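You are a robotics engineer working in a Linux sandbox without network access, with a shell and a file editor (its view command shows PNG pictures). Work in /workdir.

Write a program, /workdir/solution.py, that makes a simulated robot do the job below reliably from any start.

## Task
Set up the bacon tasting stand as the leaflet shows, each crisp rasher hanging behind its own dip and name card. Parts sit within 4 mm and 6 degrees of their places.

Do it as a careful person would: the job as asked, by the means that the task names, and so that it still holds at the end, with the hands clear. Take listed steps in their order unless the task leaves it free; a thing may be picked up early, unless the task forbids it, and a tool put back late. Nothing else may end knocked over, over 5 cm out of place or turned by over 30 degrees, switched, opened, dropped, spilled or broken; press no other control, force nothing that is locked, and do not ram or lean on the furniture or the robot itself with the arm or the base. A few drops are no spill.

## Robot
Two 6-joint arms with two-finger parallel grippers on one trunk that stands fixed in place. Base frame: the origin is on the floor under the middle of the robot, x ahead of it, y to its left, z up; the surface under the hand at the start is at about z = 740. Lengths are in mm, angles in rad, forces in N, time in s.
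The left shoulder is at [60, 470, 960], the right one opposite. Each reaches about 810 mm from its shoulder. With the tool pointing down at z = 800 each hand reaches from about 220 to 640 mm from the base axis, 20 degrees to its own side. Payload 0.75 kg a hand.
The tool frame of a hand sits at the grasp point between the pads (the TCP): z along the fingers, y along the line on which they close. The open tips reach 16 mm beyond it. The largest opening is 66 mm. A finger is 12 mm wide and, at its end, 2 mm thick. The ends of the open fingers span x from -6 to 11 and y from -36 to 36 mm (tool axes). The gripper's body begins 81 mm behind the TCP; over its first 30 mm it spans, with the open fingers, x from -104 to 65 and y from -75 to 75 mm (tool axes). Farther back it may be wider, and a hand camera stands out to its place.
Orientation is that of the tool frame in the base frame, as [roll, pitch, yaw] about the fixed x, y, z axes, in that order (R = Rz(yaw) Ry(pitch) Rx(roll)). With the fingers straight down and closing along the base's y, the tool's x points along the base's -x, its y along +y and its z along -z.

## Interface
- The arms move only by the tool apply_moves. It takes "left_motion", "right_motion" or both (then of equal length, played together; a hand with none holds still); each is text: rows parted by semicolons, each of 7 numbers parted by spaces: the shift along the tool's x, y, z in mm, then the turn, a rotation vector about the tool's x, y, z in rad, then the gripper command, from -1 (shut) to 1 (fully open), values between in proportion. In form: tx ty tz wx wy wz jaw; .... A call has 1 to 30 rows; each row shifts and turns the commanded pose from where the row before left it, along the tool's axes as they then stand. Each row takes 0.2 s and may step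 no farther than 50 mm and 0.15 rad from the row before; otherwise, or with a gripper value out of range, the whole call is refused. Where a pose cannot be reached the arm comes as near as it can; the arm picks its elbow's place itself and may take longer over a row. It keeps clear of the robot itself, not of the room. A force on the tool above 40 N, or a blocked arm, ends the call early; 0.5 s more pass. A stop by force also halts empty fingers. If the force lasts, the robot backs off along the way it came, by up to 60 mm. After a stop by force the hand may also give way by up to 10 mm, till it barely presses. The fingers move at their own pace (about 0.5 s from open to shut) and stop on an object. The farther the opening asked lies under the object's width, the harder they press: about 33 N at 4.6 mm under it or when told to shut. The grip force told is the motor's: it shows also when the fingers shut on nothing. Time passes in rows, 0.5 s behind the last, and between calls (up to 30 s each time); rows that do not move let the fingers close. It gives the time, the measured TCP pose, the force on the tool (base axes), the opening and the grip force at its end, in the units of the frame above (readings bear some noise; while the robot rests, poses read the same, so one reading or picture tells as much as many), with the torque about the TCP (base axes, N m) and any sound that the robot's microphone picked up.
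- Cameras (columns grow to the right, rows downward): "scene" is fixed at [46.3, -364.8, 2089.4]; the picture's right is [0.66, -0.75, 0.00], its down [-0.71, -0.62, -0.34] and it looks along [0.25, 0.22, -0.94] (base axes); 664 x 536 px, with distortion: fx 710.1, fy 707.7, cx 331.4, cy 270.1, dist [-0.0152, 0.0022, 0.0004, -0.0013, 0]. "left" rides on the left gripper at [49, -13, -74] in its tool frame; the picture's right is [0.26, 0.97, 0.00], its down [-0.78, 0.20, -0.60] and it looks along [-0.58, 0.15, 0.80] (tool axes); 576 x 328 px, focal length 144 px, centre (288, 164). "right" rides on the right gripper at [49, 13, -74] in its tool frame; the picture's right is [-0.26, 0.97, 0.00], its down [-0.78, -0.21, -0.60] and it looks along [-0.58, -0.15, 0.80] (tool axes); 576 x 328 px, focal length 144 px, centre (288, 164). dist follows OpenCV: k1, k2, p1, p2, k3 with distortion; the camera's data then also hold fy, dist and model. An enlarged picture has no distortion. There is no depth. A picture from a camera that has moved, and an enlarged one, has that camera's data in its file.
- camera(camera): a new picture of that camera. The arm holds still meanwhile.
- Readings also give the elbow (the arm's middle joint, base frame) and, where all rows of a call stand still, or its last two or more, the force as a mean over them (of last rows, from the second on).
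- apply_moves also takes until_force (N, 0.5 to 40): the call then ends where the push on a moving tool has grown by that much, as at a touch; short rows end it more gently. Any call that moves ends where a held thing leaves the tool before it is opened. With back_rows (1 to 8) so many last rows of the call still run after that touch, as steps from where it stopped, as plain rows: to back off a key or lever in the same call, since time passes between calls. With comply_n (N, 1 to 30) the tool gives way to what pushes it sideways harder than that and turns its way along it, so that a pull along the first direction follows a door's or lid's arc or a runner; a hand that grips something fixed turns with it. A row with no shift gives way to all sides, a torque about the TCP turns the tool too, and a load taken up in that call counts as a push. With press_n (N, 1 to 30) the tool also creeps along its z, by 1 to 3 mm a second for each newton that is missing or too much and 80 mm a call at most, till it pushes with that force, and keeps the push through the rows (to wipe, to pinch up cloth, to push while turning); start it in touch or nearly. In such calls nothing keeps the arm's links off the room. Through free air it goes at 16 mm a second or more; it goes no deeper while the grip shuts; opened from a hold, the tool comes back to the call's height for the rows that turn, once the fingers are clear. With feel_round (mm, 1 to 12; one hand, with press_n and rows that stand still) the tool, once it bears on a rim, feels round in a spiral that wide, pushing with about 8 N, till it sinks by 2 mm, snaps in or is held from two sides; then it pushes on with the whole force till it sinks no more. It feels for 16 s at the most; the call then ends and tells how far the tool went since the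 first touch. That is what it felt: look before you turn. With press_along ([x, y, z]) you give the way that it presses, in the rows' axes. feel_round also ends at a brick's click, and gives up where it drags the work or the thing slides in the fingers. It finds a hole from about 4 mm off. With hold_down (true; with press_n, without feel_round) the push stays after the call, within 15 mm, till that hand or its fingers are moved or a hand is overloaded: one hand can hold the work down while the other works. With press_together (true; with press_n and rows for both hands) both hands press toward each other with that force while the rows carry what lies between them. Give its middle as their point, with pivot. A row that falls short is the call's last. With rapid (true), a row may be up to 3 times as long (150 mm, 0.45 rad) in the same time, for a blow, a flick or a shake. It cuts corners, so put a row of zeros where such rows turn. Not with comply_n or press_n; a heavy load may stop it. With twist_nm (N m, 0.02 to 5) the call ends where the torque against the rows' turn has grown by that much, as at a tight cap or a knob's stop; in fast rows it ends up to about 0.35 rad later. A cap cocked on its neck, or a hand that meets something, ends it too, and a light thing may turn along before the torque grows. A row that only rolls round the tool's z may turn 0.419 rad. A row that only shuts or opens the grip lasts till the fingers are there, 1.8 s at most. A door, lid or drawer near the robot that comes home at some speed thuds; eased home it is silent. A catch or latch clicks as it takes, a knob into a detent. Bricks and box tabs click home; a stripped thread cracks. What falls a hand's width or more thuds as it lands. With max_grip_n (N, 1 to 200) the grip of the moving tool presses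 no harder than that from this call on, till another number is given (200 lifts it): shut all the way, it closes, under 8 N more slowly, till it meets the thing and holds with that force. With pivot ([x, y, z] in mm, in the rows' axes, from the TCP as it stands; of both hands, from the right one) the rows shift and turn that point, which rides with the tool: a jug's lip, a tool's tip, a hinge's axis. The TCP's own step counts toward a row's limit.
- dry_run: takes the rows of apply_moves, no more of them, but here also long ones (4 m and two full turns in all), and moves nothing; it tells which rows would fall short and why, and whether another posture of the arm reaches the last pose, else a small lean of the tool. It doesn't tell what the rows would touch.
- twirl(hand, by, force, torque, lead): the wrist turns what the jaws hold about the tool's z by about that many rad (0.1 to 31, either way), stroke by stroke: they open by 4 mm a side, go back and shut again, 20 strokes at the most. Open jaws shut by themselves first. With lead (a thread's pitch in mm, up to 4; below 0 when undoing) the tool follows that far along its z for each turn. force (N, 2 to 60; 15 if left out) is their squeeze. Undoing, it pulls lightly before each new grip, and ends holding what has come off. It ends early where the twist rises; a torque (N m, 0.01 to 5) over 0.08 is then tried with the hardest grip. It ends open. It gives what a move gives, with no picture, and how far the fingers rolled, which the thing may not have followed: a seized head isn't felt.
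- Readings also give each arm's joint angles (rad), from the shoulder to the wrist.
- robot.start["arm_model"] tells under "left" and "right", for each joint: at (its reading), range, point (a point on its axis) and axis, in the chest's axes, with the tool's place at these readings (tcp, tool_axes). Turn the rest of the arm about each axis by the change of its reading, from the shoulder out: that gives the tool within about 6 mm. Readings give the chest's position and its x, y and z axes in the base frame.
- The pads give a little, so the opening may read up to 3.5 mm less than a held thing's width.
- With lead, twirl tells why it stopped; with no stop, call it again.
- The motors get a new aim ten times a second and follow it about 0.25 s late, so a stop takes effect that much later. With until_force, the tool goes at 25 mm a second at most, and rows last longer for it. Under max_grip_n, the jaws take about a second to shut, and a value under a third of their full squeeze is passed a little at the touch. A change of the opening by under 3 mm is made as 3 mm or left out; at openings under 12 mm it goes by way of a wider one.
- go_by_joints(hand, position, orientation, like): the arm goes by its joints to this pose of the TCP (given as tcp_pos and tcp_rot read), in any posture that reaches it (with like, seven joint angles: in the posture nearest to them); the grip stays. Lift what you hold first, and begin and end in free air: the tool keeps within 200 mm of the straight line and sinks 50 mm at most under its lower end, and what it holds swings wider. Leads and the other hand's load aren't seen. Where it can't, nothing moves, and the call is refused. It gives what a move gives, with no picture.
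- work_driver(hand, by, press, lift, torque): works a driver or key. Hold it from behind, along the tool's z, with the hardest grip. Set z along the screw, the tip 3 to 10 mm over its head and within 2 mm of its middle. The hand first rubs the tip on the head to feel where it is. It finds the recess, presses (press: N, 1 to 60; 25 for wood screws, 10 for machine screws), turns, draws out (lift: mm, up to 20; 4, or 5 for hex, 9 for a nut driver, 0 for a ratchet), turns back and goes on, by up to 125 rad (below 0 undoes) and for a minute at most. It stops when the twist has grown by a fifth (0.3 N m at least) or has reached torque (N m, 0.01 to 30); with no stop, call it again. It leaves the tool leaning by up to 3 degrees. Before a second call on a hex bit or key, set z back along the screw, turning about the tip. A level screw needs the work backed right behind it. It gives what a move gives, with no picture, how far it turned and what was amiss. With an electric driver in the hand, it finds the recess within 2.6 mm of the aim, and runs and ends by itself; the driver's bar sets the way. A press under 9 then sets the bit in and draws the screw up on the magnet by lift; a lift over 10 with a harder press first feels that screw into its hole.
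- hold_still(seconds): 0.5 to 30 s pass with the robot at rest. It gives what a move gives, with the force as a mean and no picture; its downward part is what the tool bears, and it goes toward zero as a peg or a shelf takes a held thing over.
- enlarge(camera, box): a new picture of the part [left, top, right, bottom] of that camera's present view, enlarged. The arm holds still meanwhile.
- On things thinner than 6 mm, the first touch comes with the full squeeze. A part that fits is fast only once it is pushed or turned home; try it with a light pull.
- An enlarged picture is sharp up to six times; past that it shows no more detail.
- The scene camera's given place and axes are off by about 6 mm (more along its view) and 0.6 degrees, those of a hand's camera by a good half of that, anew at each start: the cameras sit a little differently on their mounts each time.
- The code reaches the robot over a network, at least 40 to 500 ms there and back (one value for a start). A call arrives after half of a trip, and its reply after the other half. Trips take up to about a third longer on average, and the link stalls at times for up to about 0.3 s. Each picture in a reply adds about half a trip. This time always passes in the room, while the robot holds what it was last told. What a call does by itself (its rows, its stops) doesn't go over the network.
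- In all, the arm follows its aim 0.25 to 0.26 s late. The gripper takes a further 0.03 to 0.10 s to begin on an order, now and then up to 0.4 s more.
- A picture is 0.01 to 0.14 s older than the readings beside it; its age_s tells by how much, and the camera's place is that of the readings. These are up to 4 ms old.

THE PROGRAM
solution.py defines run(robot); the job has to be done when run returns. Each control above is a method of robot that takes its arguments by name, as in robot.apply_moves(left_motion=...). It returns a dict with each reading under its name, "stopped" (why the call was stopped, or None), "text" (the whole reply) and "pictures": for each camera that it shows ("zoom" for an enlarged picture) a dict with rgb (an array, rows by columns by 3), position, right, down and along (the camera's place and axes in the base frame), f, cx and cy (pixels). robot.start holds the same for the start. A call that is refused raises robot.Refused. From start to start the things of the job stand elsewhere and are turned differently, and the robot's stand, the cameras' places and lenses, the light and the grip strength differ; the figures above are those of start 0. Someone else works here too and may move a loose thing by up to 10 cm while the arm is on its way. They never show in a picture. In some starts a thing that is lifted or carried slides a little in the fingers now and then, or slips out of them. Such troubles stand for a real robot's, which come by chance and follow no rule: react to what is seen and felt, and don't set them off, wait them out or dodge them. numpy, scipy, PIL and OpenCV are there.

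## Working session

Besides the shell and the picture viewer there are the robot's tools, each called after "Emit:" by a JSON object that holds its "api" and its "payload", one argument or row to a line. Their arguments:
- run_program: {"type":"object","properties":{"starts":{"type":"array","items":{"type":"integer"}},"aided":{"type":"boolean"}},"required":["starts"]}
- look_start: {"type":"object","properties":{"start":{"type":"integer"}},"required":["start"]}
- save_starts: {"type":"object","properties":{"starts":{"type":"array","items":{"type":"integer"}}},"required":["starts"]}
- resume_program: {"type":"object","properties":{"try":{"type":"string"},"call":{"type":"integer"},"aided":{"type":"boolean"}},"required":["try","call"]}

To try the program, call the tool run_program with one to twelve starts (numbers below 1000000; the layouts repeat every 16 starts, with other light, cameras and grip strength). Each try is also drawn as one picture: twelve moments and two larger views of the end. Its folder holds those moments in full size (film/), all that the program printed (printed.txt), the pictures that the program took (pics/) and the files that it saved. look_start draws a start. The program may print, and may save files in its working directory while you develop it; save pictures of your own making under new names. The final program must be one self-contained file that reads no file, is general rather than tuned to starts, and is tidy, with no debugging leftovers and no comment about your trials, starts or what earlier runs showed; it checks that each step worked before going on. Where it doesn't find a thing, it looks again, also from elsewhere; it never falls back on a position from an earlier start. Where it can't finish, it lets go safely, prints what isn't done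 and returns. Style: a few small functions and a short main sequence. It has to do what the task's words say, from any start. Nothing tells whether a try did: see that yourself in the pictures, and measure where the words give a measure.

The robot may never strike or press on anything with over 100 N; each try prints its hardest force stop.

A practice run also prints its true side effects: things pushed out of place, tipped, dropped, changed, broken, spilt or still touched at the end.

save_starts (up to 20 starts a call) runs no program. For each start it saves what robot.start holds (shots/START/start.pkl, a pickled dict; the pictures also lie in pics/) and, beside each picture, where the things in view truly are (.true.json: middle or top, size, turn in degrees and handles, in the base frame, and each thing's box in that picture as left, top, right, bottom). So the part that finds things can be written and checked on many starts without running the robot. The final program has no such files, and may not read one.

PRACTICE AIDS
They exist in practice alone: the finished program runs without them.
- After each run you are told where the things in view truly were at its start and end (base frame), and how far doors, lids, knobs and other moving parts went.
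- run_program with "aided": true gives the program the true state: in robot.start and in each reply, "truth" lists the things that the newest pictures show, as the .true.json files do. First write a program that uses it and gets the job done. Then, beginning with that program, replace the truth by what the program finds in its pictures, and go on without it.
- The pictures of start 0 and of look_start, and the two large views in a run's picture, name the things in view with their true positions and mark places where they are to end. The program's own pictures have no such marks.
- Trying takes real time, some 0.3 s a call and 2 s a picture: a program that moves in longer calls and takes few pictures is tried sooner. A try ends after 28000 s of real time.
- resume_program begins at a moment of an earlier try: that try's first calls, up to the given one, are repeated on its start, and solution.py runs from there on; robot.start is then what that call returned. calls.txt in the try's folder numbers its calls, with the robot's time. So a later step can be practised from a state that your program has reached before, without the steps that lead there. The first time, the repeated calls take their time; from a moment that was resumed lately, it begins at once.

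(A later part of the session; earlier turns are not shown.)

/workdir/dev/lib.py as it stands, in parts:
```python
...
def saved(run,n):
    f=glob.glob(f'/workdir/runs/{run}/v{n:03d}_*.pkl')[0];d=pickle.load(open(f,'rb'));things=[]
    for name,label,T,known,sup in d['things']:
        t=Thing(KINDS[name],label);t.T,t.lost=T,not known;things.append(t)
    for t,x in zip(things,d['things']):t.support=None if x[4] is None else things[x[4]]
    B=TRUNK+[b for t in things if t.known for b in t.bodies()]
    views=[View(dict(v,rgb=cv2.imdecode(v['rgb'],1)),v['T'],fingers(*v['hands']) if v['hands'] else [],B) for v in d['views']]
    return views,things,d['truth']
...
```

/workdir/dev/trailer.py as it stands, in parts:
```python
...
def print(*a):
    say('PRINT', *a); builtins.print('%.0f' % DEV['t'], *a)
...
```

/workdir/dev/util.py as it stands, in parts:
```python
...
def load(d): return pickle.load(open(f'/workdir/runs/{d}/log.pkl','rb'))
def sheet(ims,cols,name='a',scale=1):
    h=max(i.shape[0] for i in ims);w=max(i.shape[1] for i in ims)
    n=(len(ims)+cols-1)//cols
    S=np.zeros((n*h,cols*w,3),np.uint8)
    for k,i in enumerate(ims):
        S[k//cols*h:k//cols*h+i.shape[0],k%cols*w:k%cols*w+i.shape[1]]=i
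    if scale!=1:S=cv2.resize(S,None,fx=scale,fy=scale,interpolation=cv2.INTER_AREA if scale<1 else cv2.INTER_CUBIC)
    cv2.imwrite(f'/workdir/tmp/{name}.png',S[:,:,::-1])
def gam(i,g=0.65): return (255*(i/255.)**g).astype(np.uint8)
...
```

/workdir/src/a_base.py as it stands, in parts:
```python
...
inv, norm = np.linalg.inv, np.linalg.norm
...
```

Emit:
{"api": "run_program", "payload": {
  "starts": [0,1,3],
  "aided": true
}}

```text
start 0: the program ran to its end; ended at 667 s after 252 calls; force stops 0; side effects: none; picture: runs/021_start0/film.png
truly, at the start (base frame, mm): walnut tasting stand middle [418.0, -85.0, 758.0], turned -86.0 degrees; brass post middle [254.0, 251.0, 829.0], turned -85.0 degrees; brass post middle [258.0, 198.0, 829.0], turned -85.0 degrees; bacon rail middle [256.0, -50.0, 747.0], turned 96.0 degrees; crisp maple rasher middle [397.0, -377.0, 815.0], turned 7.0 degrees; mustard cup middle [435.0, 298.0, 758.0], turned 74.0 degrees; maple name card middle [481.0, 194.0, 774.0], turned -82.0 degrees; crisp pepper rasher middle [274.0, -391.0, 815.0], turned 7.0 degrees; barbecue sauce cup middle [358.0, 374.0, 758.0], turned -95.0 degrees; pepper name card middle [386.0, 180.0, 774.0], turned -82.0 degrees; crisp chilli rasher middle [458.0, -370.0, 815.0], turned 7.0 degrees; ketchup cup middle [333.0, 298.0, 758.0], turned 80.0 degrees; chilli name card middle [434.0, 187.0, 774.0], turned -82.0 degrees; crisp herb rasher middle [335.0, -384.0, 815.0], turned 7.0 degrees; herb dip cup middle [528.0, 303.0, 758.0], turned -90.0 degrees; herb name card middle [339.0, 173.0, 774.0], turned -82.0 degrees
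truly, at the end (base frame, mm): walnut tasting stand middle [418.0, -85.0, 758.0], turned -86.0 degrees; brass post middle [254.0, 251.0, 829.0], turned -85.0 degrees; brass post middle [258.0, 198.0, 829.0], turned -85.0 degrees; bacon rail middle [256.0, -50.0, 747.0], turned 96.0 degrees; crisp maple rasher middle [397.0, -377.0, 815.0], turned 7.0 degrees; mustard cup middle [435.0, 298.0, 758.0], turned 74.0 degrees; maple name card middle [481.0, 194.0, 774.0], turned -82.0 degrees; crisp pepper rasher middle [274.0, -391.0, 815.0], turned 7.0 degrees; barbecue sauce cup middle [358.0, 374.0, 758.0], turned -95.0 degrees; pepper name card middle [386.0, 180.0, 774.0], turned -82.0 degrees; crisp chilli rasher middle [458.0, -370.0, 815.0], turned 7.0 degrees; ketchup cup middle [333.0, 298.0, 758.0], turned 80.0 degrees; chilli name card middle [434.0, 187.0, 774.0], turned -82.0 degrees; crisp herb rasher middle [335.0, -384.0, 815.0], turned 7.0 degrees; herb dip cup middle [528.0, 303.0, 758.0], turned -90.0 degrees; herb name card middle [339.0, 173.0, 774.0], turned -82.0 degrees

start 1: the program ran to its end; ended at 727 s after 252 calls; force stops 0; side effects: none; picture: runs/021_start1/film.png
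truly, at the start (base frame, mm): walnut tasting stand middle [489.0, -79.0, 758.0], turned -97.0 degrees; brass post middle [336.0, 186.0, 829.0], turned -86.0 degrees; brass post middle [340.0, 132.0, 829.0], turned -86.0 degrees; bacon rail middle [306.0, -127.0, 747.0], turned 84.0 degrees; crisp maple rasher middle [555.0, -399.0, 815.0], turned -5.0 degrees; mustard cup middle [702.0, 236.0, 758.0], turned 108.0 degrees; maple name card middle [567.0, 221.0, 774.0], turned -85.0 degrees; crisp pepper rasher middle [431.0, -388.0, 815.0], turned -5.0 degrees; barbecue sauce cup middle [345.0, 274.0, 758.0], turned 21.0 degrees; pepper name card middle [471.0, 213.0, 774.0], turned -85.0 degrees; crisp chilli rasher middle [616.0, -405.0, 815.0], turned -5.0 degrees; ketchup cup middle [423.0, 333.0, 758.0], turned 53.0 degrees; chilli name card middle [519.0, 217.0, 774.0], turned -85.0 degrees; crisp herb rasher middle [493.0, -393.0, 815.0], turned -5.0 degrees; herb dip cup middle [692.0, 363.0, 758.0], turned -118.0 degrees; herb name card middle [423.0, 209.0, 774.0], turned -85.0 degrees
truly, at the end (base frame, mm): walnut tasting stand middle [489.0, -79.0, 758.0], turned -97.0 degrees; brass post middle [336.0, 186.0, 829.0], turned -86.0 degrees; brass post middle [340.0, 132.0, 829.0], turned -86.0 degrees; bacon rail middle [306.0, -127.0, 747.0], turned 84.0 degrees; crisp maple rasher middle [555.0, -399.0, 815.0], turned -5.0 degrees; mustard cup middle [702.0, 236.0, 758.0], turned 108.0 degrees; maple name card middle [567.0, 221.0, 774.0], turned -85.0 degrees; crisp pepper rasher middle [431.0, -388.0, 815.0], turned -5.0 degrees; barbecue sauce cup middle [345.0, 274.0, 758.0], turned 21.0 degrees; pepper name card middle [471.0, 213.0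, 774.0], turned -85.0 degrees; crisp chilli rasher middle [616.0, -405.0, 815.0], turned -5.0 degrees; ketchup cup middle [423.0, 333.0, 758.0], turned 53.0 degrees; chilli name card middle [519.0, 217.0, 774.0], turned -85.0 degrees; crisp herb rasher middle [493.0, -393.0, 815.0], turned -5.0 degrees; herb dip cup middle [692.0, 363.0, 758.0], turned -118.0 degrees; herb name card middle [423.0, 209.0, 774.0], turned -85.0 degrees

start 3: the program ran to its end; ended at 696 s after 252 calls; force stops 0; side effects: none; picture: runs/021_start3/film.png
truly, at the start (base frame, mm): walnut tasting stand middle [377.0, -136.0, 758.0], turned -96.0 degrees; brass post middle [286.0, 224.0, 829.0], turned -115.0 degrees; brass post middle [263.0, 175.0, 829.0], turned -115.0 degrees; bacon rail middle [576.0, -76.0, 747.0], turned -86.0 degrees; crisp maple rasher middle [521.0, -411.0, 815.0], turned -1.0 degrees; mustard cup middle [716.0, 153.0, 758.0], turned 60.0 degrees; maple name card middle [509.0, 134.0, 774.0], turned -92.0 degrees; crisp pepper rasher middle [397.0, -409.0, 815.0], turned -1.0 degrees; barbecue sauce cup middle [622.0, 203.0, 758.0], turned 35.0 degrees; pepper name card middle [413.0, 138.0, 774.0], turned -92.0 degrees; crisp chilli rasher middle [583.0, -412.0, 815.0], turned -1.0 degrees; ketchup cup middle [320.0, 304.0, 758.0], turned 126.0 degrees; chilli name card middle [461.0, 136.0, 774.0], turned -92.0 degrees; crisp herb rasher middle [459.0, -410.0, 815.0], turned -1.0 degrees; herb dip cup middle [471.0, 276.0, 758.0], turned -103.0 degrees; herb name card middle [365.0, 140.0, 774.0], turned -92.0 degrees
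truly, at the end (base frame, mm): walnut tasting stand middle [377.0, -136.0, 758.0], turned -96.0 degrees; brass post middle [286.0, 224.0, 829.0], turned -115.0 degrees; brass post middle [263.0, 175.0, 829.0], turned -115.0 degrees; bacon rail middle [576.0, -76.0, 747.0], turned -86.0 degrees; crisp maple rasher middle [521.0, -411.0, 815.0], turned -1.0 degrees; mustard cup middle [716.0, 153.0, 758.0], turned 60.0 degrees; maple name card middle [509.0, 134.0, 774.0], turned -92.0 degrees; crisp pepper rasher middle [397.0, -409.0, 815.0], turned -1.0 degrees; barbecue sauce cup middle [622.0, 203.0, 758.0], turned 35.0 degrees; pepper name card middle [413.0, 138.0, 774.0], turned -92.0 degrees; crisp chilli rasher middle [583.0, -412.0, 815.0], turned -1.0 degrees; ketchup cup middle [320.0, 304.0, 758.0], turned 126.0 degrees; chilli name card middle [461.0, 136.0, 774.0], turned -92.0 degrees; crisp herb rasher middle [459.0, -410.0, 815.0], turned -1.0 degrees; herb dip cup middle [471.0, 276.0, 758.0], turned -103.0 degrees; herb name card middle [365.0, 140.0, 774.0], turned -92.0 degrees
```

```bash
cd /workdir/dev; cat > sv9.py <<'E'
from lib import *
import sys
np.set_printoptions(precision=1,suppress=True,linewidth=220)
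L=sum([pickle.load(open(f,'rb')) for f in glob.glob(f'../runs/{sys.argv[1]}_start*/servo.pkl')],[])
for m in dict.fromkeys(r['method'] for r in L):
    for i in range(4):
        R=[r for r in L if r['method']==m and r['i']==i];E=np.array([r['q']-r['want'] for r in R])*1e3;M=np.array([r['miss'] for r in R])
        print(m,i,'joint rms',np.sqrt((E**2).mean(0)),'xy median %.2f 90%% %.2f  z rms %.2f'%(np.median(norm(M[:,:2],axis=1)),np.percentile(norm(M[:,:2],axis=1),90),np.sqrt((M[:,2]**2).mean())))
E
python sv9.py 021
```

```text
slack 0 joint rms [2.4 3.8 8.8 2.  6.7 3.7] xy median 1.16 90% 2.32  z rms 2.82
slack 1 joint rms [1.5 1.7 3.9 2.1 4.  2.1] xy median 0.87 90% 1.46  z rms 1.30
slack 2 joint rms [1.1 2.  3.2 1.8 3.3 1.9] xy median 0.95 90% 1.92  z rms 0.80
slack 3 joint rms [0.9 1.6 3.  2.2 3.9 2.2] xy median 1.00 90% 1.71  z rms 1.03
hold 0 joint rms [1.  4.2 8.6 2.2 7.7 3.1] xy median 1.01 90% 1.70  z rms 2.46
hold 1 joint rms [0.9 2.9 5.3 2.  5.4 2.4] xy median 1.26 90% 2.46  z rms 1.53
hold 2 joint rms [0.7 2.  2.9 1.9 5.7 2.2] xy median 1.17 90% 1.86  z rms 1.10
hold 3 joint rms [0.8 2.  3.  2.1 5.4 2.5] xy median 1.09 90% 1.97  z rms 0.99
long 0 joint rms [1.  3.9 9.5 1.7 6.7 3. ] xy median 0.82 90% 1.75  z rms 2.97
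long 1 joint rms [1.  2.6 3.4 1.6 4.2 2.5] xy median 0.82 90% 1.51  z rms 1.09
long 2 joint rms [0.9 2.1 3.  2.2 4.5 2.4] xy median 0.80 90% 1.71  z rms 0.75
long 3 joint rms [0.9 1.6 1.5 1.6 4.3 2.9] xy median 0.88 90% 1.39  z rms 0.62
dither 0 joint rms [3.4 5.2 8.5 2.3 6.6 4.1] xy median 1.42 90% 2.87  z rms 2.32
dither 1 joint rms [2.4 4.2 6.6 2.  4.1 2.6] xy median 1.15 90% 3.37  z rms 1.81
dither 2 joint rms [2.4 3.3 5.8 2.2 4.3 3.9] xy median 1.21 90% 2.16  z rms 1.26
dither 3 joint rms [2.4 4.1 6.6 1.4 5.1 3.2] xy median 1.04 90% 2.44  z rms 1.24
dither1 0 joint rms [3.1 4.6 9.6 2.2 7.1 3.5] xy median 1.71 90% 2.87  z rms 3.11
dither1 1 joint rms [2.3 3.7 5.2 1.8 4.2 3.6] xy median 1.22 90% 2.32  z rms 1.39
dither1 2 joint rms [2.1 4.7 6.3 1.5 4.6 2.9] xy median 1.39 90% 2.14  z rms 1.98
dither1 3 joint rms [2.3 3.4 5.2 1.7 4.4 3.3] xy median 1.23 90% 2.31  z rms 1.66
```

```bash
cd /workdir/dev; cat > sv10.py <<'E'
from lib import *
np.set_printoptions(precision=1,suppress=True,linewidth=220)
for f in sorted(glob.glob('../runs/021_start*/servo.pkl')):
    L=pickle.load(open(f,'rb'))
    for half in(L[:100],L[100:]):
        E=np.array([r['q']-r['want'] for r in half if r['i']==0 and r['method'] in('slack','hold','long')])*1e3;print('mean',E.mean(0),'sd',E.std(0))
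for r in [r for r in L if r['method']=='slack'][:24]:print(r['i'],'way',r['way'].astype(int),'extra',r['extra']*1e3,'moved',np.clip((r['q']-r['start'])*1e3,-99,99),'err',(r['q']-r['want'])*1e3)
E
python sv10.py
```

```text
mean [ 0.6  4.  -2.9 -1.   0.4  2. ] sd [1.5 3.  3.3 1.8 3.3 2.6]
mean [-0.5  1.6 -5.4 -0.6  2.2  1. ] sd [1.3 2.6 4.4 1.9 4.  2. ]
mean [-0.3  1.9  1.7  0.4 -3.5 -0.4] sd [2.1 2.4 3.9 1.5 4.3 3.7]
mean [ -0.8  -2.8  16.7   0.9 -12.   -1.8] sd [0.5 2.9 7.2 1.5 4.7 2.1]
mean [-0.8  3.5 -1.6 -1.7  1.1 -0.7] sd [1.5 1.5 2.6 1.4 2.7 3.1]
mean [ 1.   3.7  5.8 -1.7 -6.1  0.9] sd [1.1 2.6 4.6 1.5 4.9 4.1]
0 way [ 1  1  1  0 -1 -1] extra [0. 0. 0. 0. 0. 0.] moved [  0.7  26.1  51.6  -0.3 -81.1  -4.4] err [-2.2  5.  -5.  -1.2  4.5 -1.3]
1 way [ 1 -1  1  1 -1  1] extra [ 1.3 -3.   3.   0.7 -2.7  0.8] moved [ 1.  -6.8  6.2  0.1 -4.2  1.7] err [-1.2 -1.8  1.2 -1.1  0.3  0.4]
2 way [ 1  1 -1  1  0  0] extra [ 2.1 -1.9  2.3  1.4 -2.9  0.6] moved [ 3.2  0.3 -0.6 -0.1 -1.6  3.1] err [ 2.  -1.5  0.5 -1.2 -1.2  3.5]
3 way [-1  1  0  1  1 -1] extra [ 0.8 -1.   2.   2.1 -2.2 -1.5] moved [ 0.2  2.6 -0.1  0.   4.  -0.2] err [ 2.2  1.1  0.5 -1.2  2.7  3.2]
0 way [-1  1  1  1 -1 -1] extra [0. 0. 0. 0. 0. 0.] moved [ -0.1  24.   56.3  -0.1 -84.   -2.1] err [ 0.9  4.2 -1.8 -1.9 -0.4  0.7]
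1 way [ 0 -1  1  1  0  0] extra [-0.6 -2.5  1.1  1.1  0.2 -0.4] moved [-0.3 -1.6  0.6  0.1  3.3 -0.1] err [ 0.7  2.6 -1.2 -1.8  2.9  0.6]
2 way [ 0 -1  1  1 -1  0] extra [-1.  -4.1  1.8  2.2 -1.5 -0.8] moved [-0.3 -1.6  0.6  1.7 -3.6  0. ] err [ 0.3  1.  -0.6 -0.1 -0.6  0.6]
3 way [0 0 0 0 0 0] extra [-1.2 -4.6  2.1  2.2 -1.2 -1.2] moved [ 0.4 -0.6 -0.1  0.2  0.3  0.1] err [ 0.7  0.4 -0.7  0.1 -0.3  0.7]
0 way [-1  1  1  1 -1 -1] extra [0. 0. 0. 0. 0. 0.] moved [ -1.4  25.1  55.8   1.3 -81.3  -5. ] err [ 0.8  4.4 -4.2 -3.7  0.8  1.1]
1 way [ 0 -1  1  1  0 -1] extra [-0.5 -2.6  2.5  2.2 -0.5 -0.7] moved [-0.1 -1.9  1.2 -0.2  3.2  0. ] err [ 0.7  2.5 -3.  -3.9  4.   1.1]
2 way [ 0 -1  1  1 -1 -1] extra [-0.9 -4.1  4.3  4.5 -2.9 -1.4] moved [ 0.2 -4.1  4.1  0.5 -6.6  0.3] err [ 1.  -1.6  1.1 -3.3 -2.6  1.4]
3 way [ 0  1 -1  1  1 -1] extra [-1.5 -3.2  3.6  6.5 -1.4 -2.2] moved [ 0.5  2.7  0.5  8.5  4.8 -0.4] err [1.4 1.1 1.7 5.2 2.2 1. ]
0 way [ 1  1  1  0 -1  1] extra [0. 0. 0. 0. 0. 0.] moved [  0.5  23.9  62.3   0.4 -82.6   0.1] err [-3.3  4.3 -3.7 -0.1  4.7 -2.7]
1 way [ 1 -1  1  0 -1  1] extra [ 2.  -2.6  2.2  0.1 -2.8  1.6] moved [ 1.2 -6.   4.3 -0.5 -5.5  1.9] err [-2.1 -1.7  0.6 -0.7 -0.8 -0.9]
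2 way [1 1 0 0 0 0] extra [ 3.2 -1.6  1.9  0.5 -2.3  2.1] moved [ 0.3  5.1 -0.1 -0.2  5.3 -0.2] err [-1.7  3.4  0.5 -0.9  4.4 -1.1]
3 way [ 1 -1  0  0 -1  1] extra [ 4.3 -3.6  1.6  1.  -5.   2.8] moved [ 0.1 -4.8 -0.4  0.6 -8.5  0. ] err [-1.6 -1.4  0.1 -0.3 -4.1 -1. ]
0 way [ 1  1  1 -1 -1 -1] extra [0. 0. 0. 0. 0. 0.] moved [  0.2  23.7  55.   -5.  -83.8  -7.3] err [-2.5  4.1 -2.9 -2.5 -0.1 -4.6]
1 way [ 1 -1  1  1  0  1] extra [ 1.5 -2.5  1.7  1.5  0.1  2.7] moved [ 3.3 -2.4  2.9  6.7 -0.5  3.4] err [ 0.8  1.7  0.1  4.2 -0.6 -1.1]
2 way [ 0 -1  0 -1  0  1] extra [ 1.  -3.5  1.7 -1.1  0.5  3.4] moved [-0.3 -5.9  1.1 -6.8 -0.1  0.1] err [ 0.6 -4.2  1.1 -2.6 -0.7 -1. ]
3 way [ 0  1 -1  1  0  0] extra [ 0.6 -1.   1.   0.5  0.9  4. ] moved [-0.3  9.  -0.6 -0.2  3.4  3.6] err [ 0.2  4.8  0.5 -2.8  2.7  2.6]
0 way [ 0  1  1  0 -1 -1] extra [0. 0. 0. 0. 0. 0.] moved [  0.1   7.7  77.4   0.9 -77.5  -9.9] err [-0.4  3.9  3.7  0.7 -0.9 -6.5]
1 way [ 0 -1 -1  0  0  1] extra [ 0.2 -2.4 -2.2 -0.4  0.6  3.9] moved [ 0.5 -0.3 -6.8 -3.2 -1.1  6.9] err [ 0.2  3.6 -3.2 -2.4 -2.   0.3]
2 way [ 0 -1  1  1  1  0] extra [ 0.1 -4.5 -0.3  1.   1.8  3.7] moved [-0.3 -0.8  0.6  0.2  3.1 -0.1] err [-0.1  2.8 -2.6 -2.2  1.1  0.2]
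3 way [ 0 -1  1  1 -1  0] extra [ 0.2 -6.2  1.3  2.3  1.1  3.6] moved [ 0.2 -5.1  8.2  2.6 -4.8 -0.1] err [ 0.  -2.3  5.6  0.4 -3.7  0.1]
```

```bash
cd /workdir/dev; cat > f3.py <<'E'
from lib import *
import sys
ims=[]
for spec in sys.argv[1:]:
    run,n=spec.split(':');views,things,truth=saved(run,int(n))
    ims.append(gam(np.clip(views[-1].rgb,0,255)))
sheet(ims,3)
E
ls ../runs/020_start{0,3,5,10}/*card*.jpg | sed 's/.*020_//' | tr '\n' ' '; python f3.py 020_start0:44 020_start0:45 020_start0:46 020_start0:58 020_start0:59 020_start0:60 020_start0:64 020_start0:65 020_start0:66
```

```text
start0/v044_inspect_herb_card.jpg start0/v045_hold_herb_card.jpg start0/v046_aim_herb_card.jpg start0/v047_inspect_herb_card.jpg start0/v048_inspect_herb_card.jpg start0/v049_hold_herb_card.jpg start0/v050_aim_herb_card.jpg start0/v058_inspect_chilli_card.jpg start0/v059_hold_chilli_card.jpg start0/v060_aim_chilli_card.jpg start0/v061_aim_chilli_card.jpg start0/v062_inspect_chilli_card.jpg start0/v063_inspect_chilli_card.jpg start0/v064_inspect_pepper_card.jpg start0/v065_hold_pepper_card.jpg start0/v066_aim_pepper_card.jpg start0/v067_inspect_pepper_card.jpg start10/v042_inspect_herb_card.jpg start10/v043_hold_herb_card.jpg start10/v044_aim_herb_card.jpg start10/v045_aim_herb_card.jpg start10/v046_inspect_herb_card.jpg start10/v047_inspect_herb_card.jpg start10/v048_hold_herb_card.jpg start10/v049_aim_herb_card.jpg start10/v050_inspect_herb_card.jpg start10/v056_inspect_pepper_card.jpg start10/v057_hold_pepper_card.jpg start10/v058_aim_pepper_card.jpg start10/v059_inspect_pepper_card.jpg start10/v060_inspect_maple_card.jpg start10/v061_hold_maple_card.jpg start10/v062_aim_maple_card.jpg start10/v063_aim_maple_card.jpg start10/v064_aim_maple_card.jpg start10/v065_inspect_maple_card.jpg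 start10/v066_inspect_maple_card.jpg start10/v067_hold_maple_card.jpg start10/v068_aim_maple_card.jpg start10/v069_inspect_maple_card.jpg start10/v070_inspect_maple_card.jpg start3/v044_inspect_herb_card.jpg start3/v045_hold_herb_card.jpg start3/v046_aim_herb_card.jpg start3/v047_aim_herb_card.jpg start3/v048_inspect_herb_card.jpg start3/v049_inspect_chilli_card.jpg start3/v050_hold_chilli_card.jpg start3/v051_aim_chilli_card.jpg start3/v052_aim_chilli_card.jpg start3/v053_inspect_chilli_card.jpg start3/v054_inspect_chilli_card.jpg start3/v055_inspect_pepper_card.jpg start3/v056_hold_pepper_card.jpg start3/v057_aim_pepper_card.jpg start3/v058_aim_pepper_card.jpg start3/v059_aim_pepper_card.jpg start3/v060_aim_pepper_card.jpg start3/v061_aim_pepper_card.jpg start3/v062_inspect_pepper_card.jpg start3/v064_inspect_maple_card.jpg start3/v065_hold_maple_card.jpg start3/v066_aim_maple_card.jpg start3/v067_inspect_maple_card.jpg start3/v068_inspect_pepper_card.jpg start3/v069_hold_pepper_card.jpg start3/v070_aim_pepper_card.jpg start3/v071_inspect_pepper_card.jpg start5/v041_inspect_herb_card.jpg start5/v042_hold_herb_card.jpg start5/v043_aim_herb_card.jpg start5/v044_aim_herb_card.jpg start5/v045_aim_herb_card.jpg start5/v046_inspect_herb_card.jpg start5/v048_inspect_chilli_card.jpg start5/v050_inspect_pepper_card.jpg start5/v051_hold_pepper_card.jpg start5/v052_aim_pepper_card.jpg start5/v053_inspect_pepper_card.jpg 
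```

View /workdir/tmp/a.png

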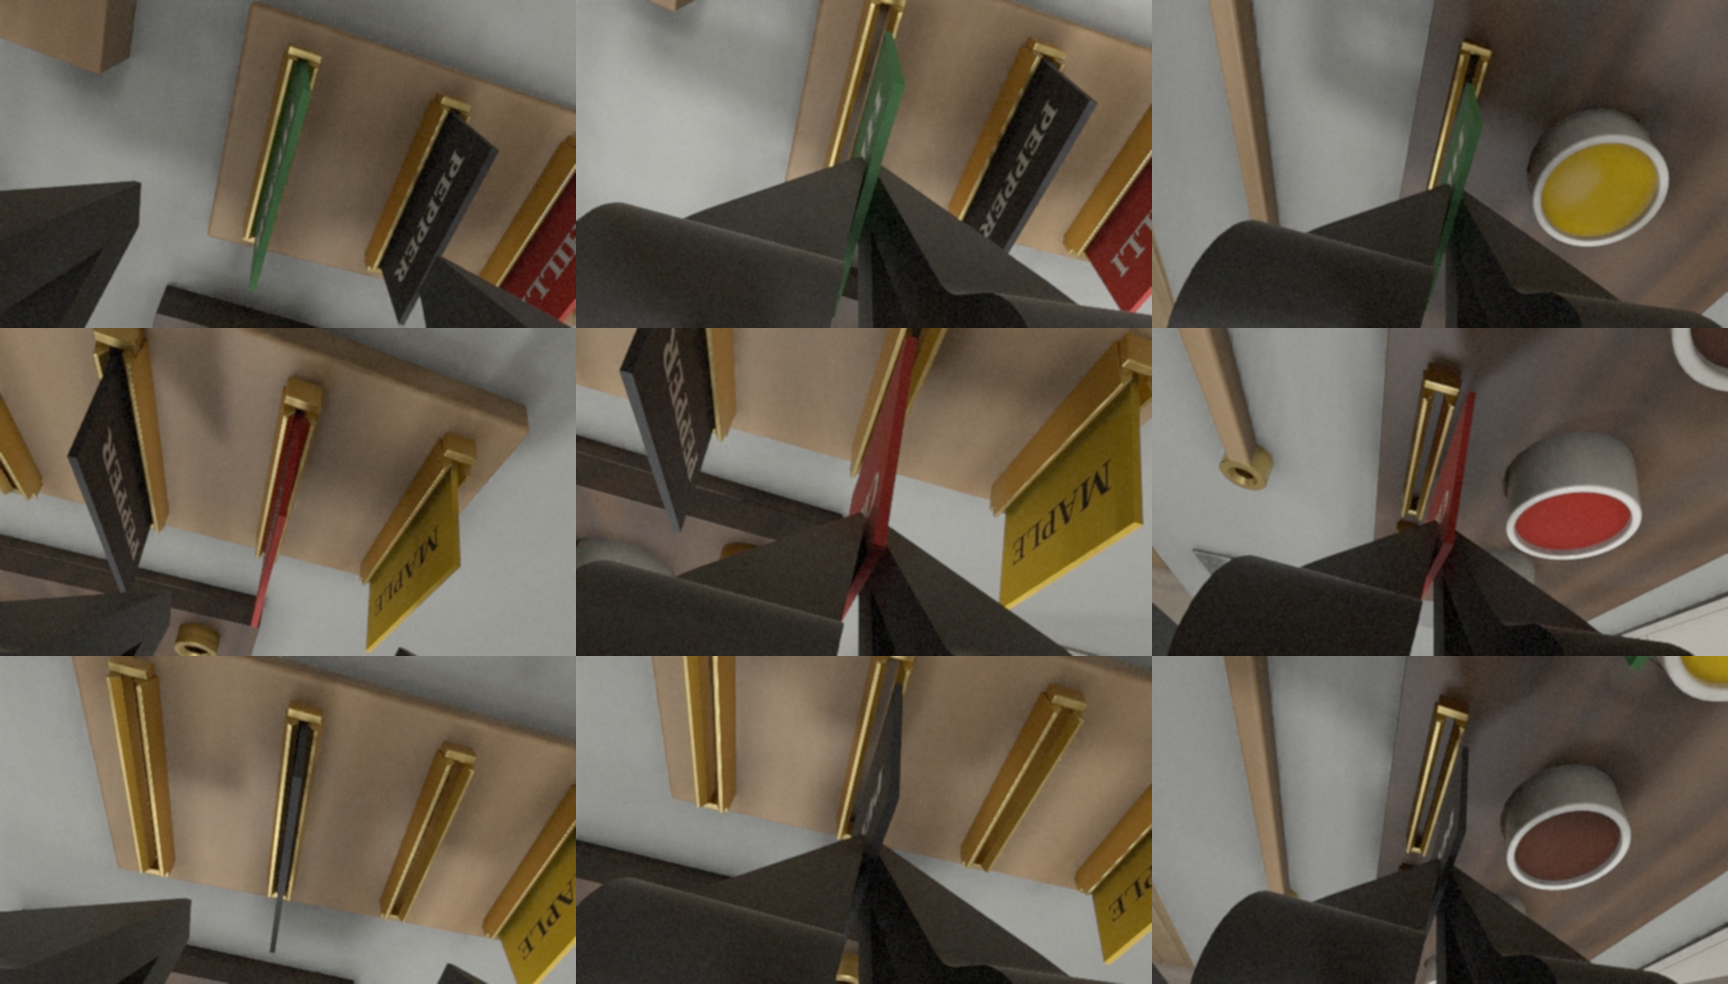

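```bash
cd /workdir/dev; cat > f4.py <<'E'
from lib import *
ims=[]
for run,n,box_ in (('020_start0',65,(440,20,560,110)),('020_start0',65,(80,100,200,190)),('020_start0',65,(350,150,470,240)),('020_start0',58,(380,90,500,180)),('020_start0',59,(456,0,576,90)),('020_start0',64,(80,0,200,90))):
    v=saved(run,n)[0][-1];x0,y0,x1,y1=box_
    ims.append(cv2.resize(gam(v.raw if hasattr(v,'raw') else np.clip(v.rgb,0,255))[y0:y1,x0:x1],None,fx=4,fy=4,interpolation=cv2.INTER_CUBIC))
sheet(ims,3)
E
python f4.py
```

```text
(no output)
```

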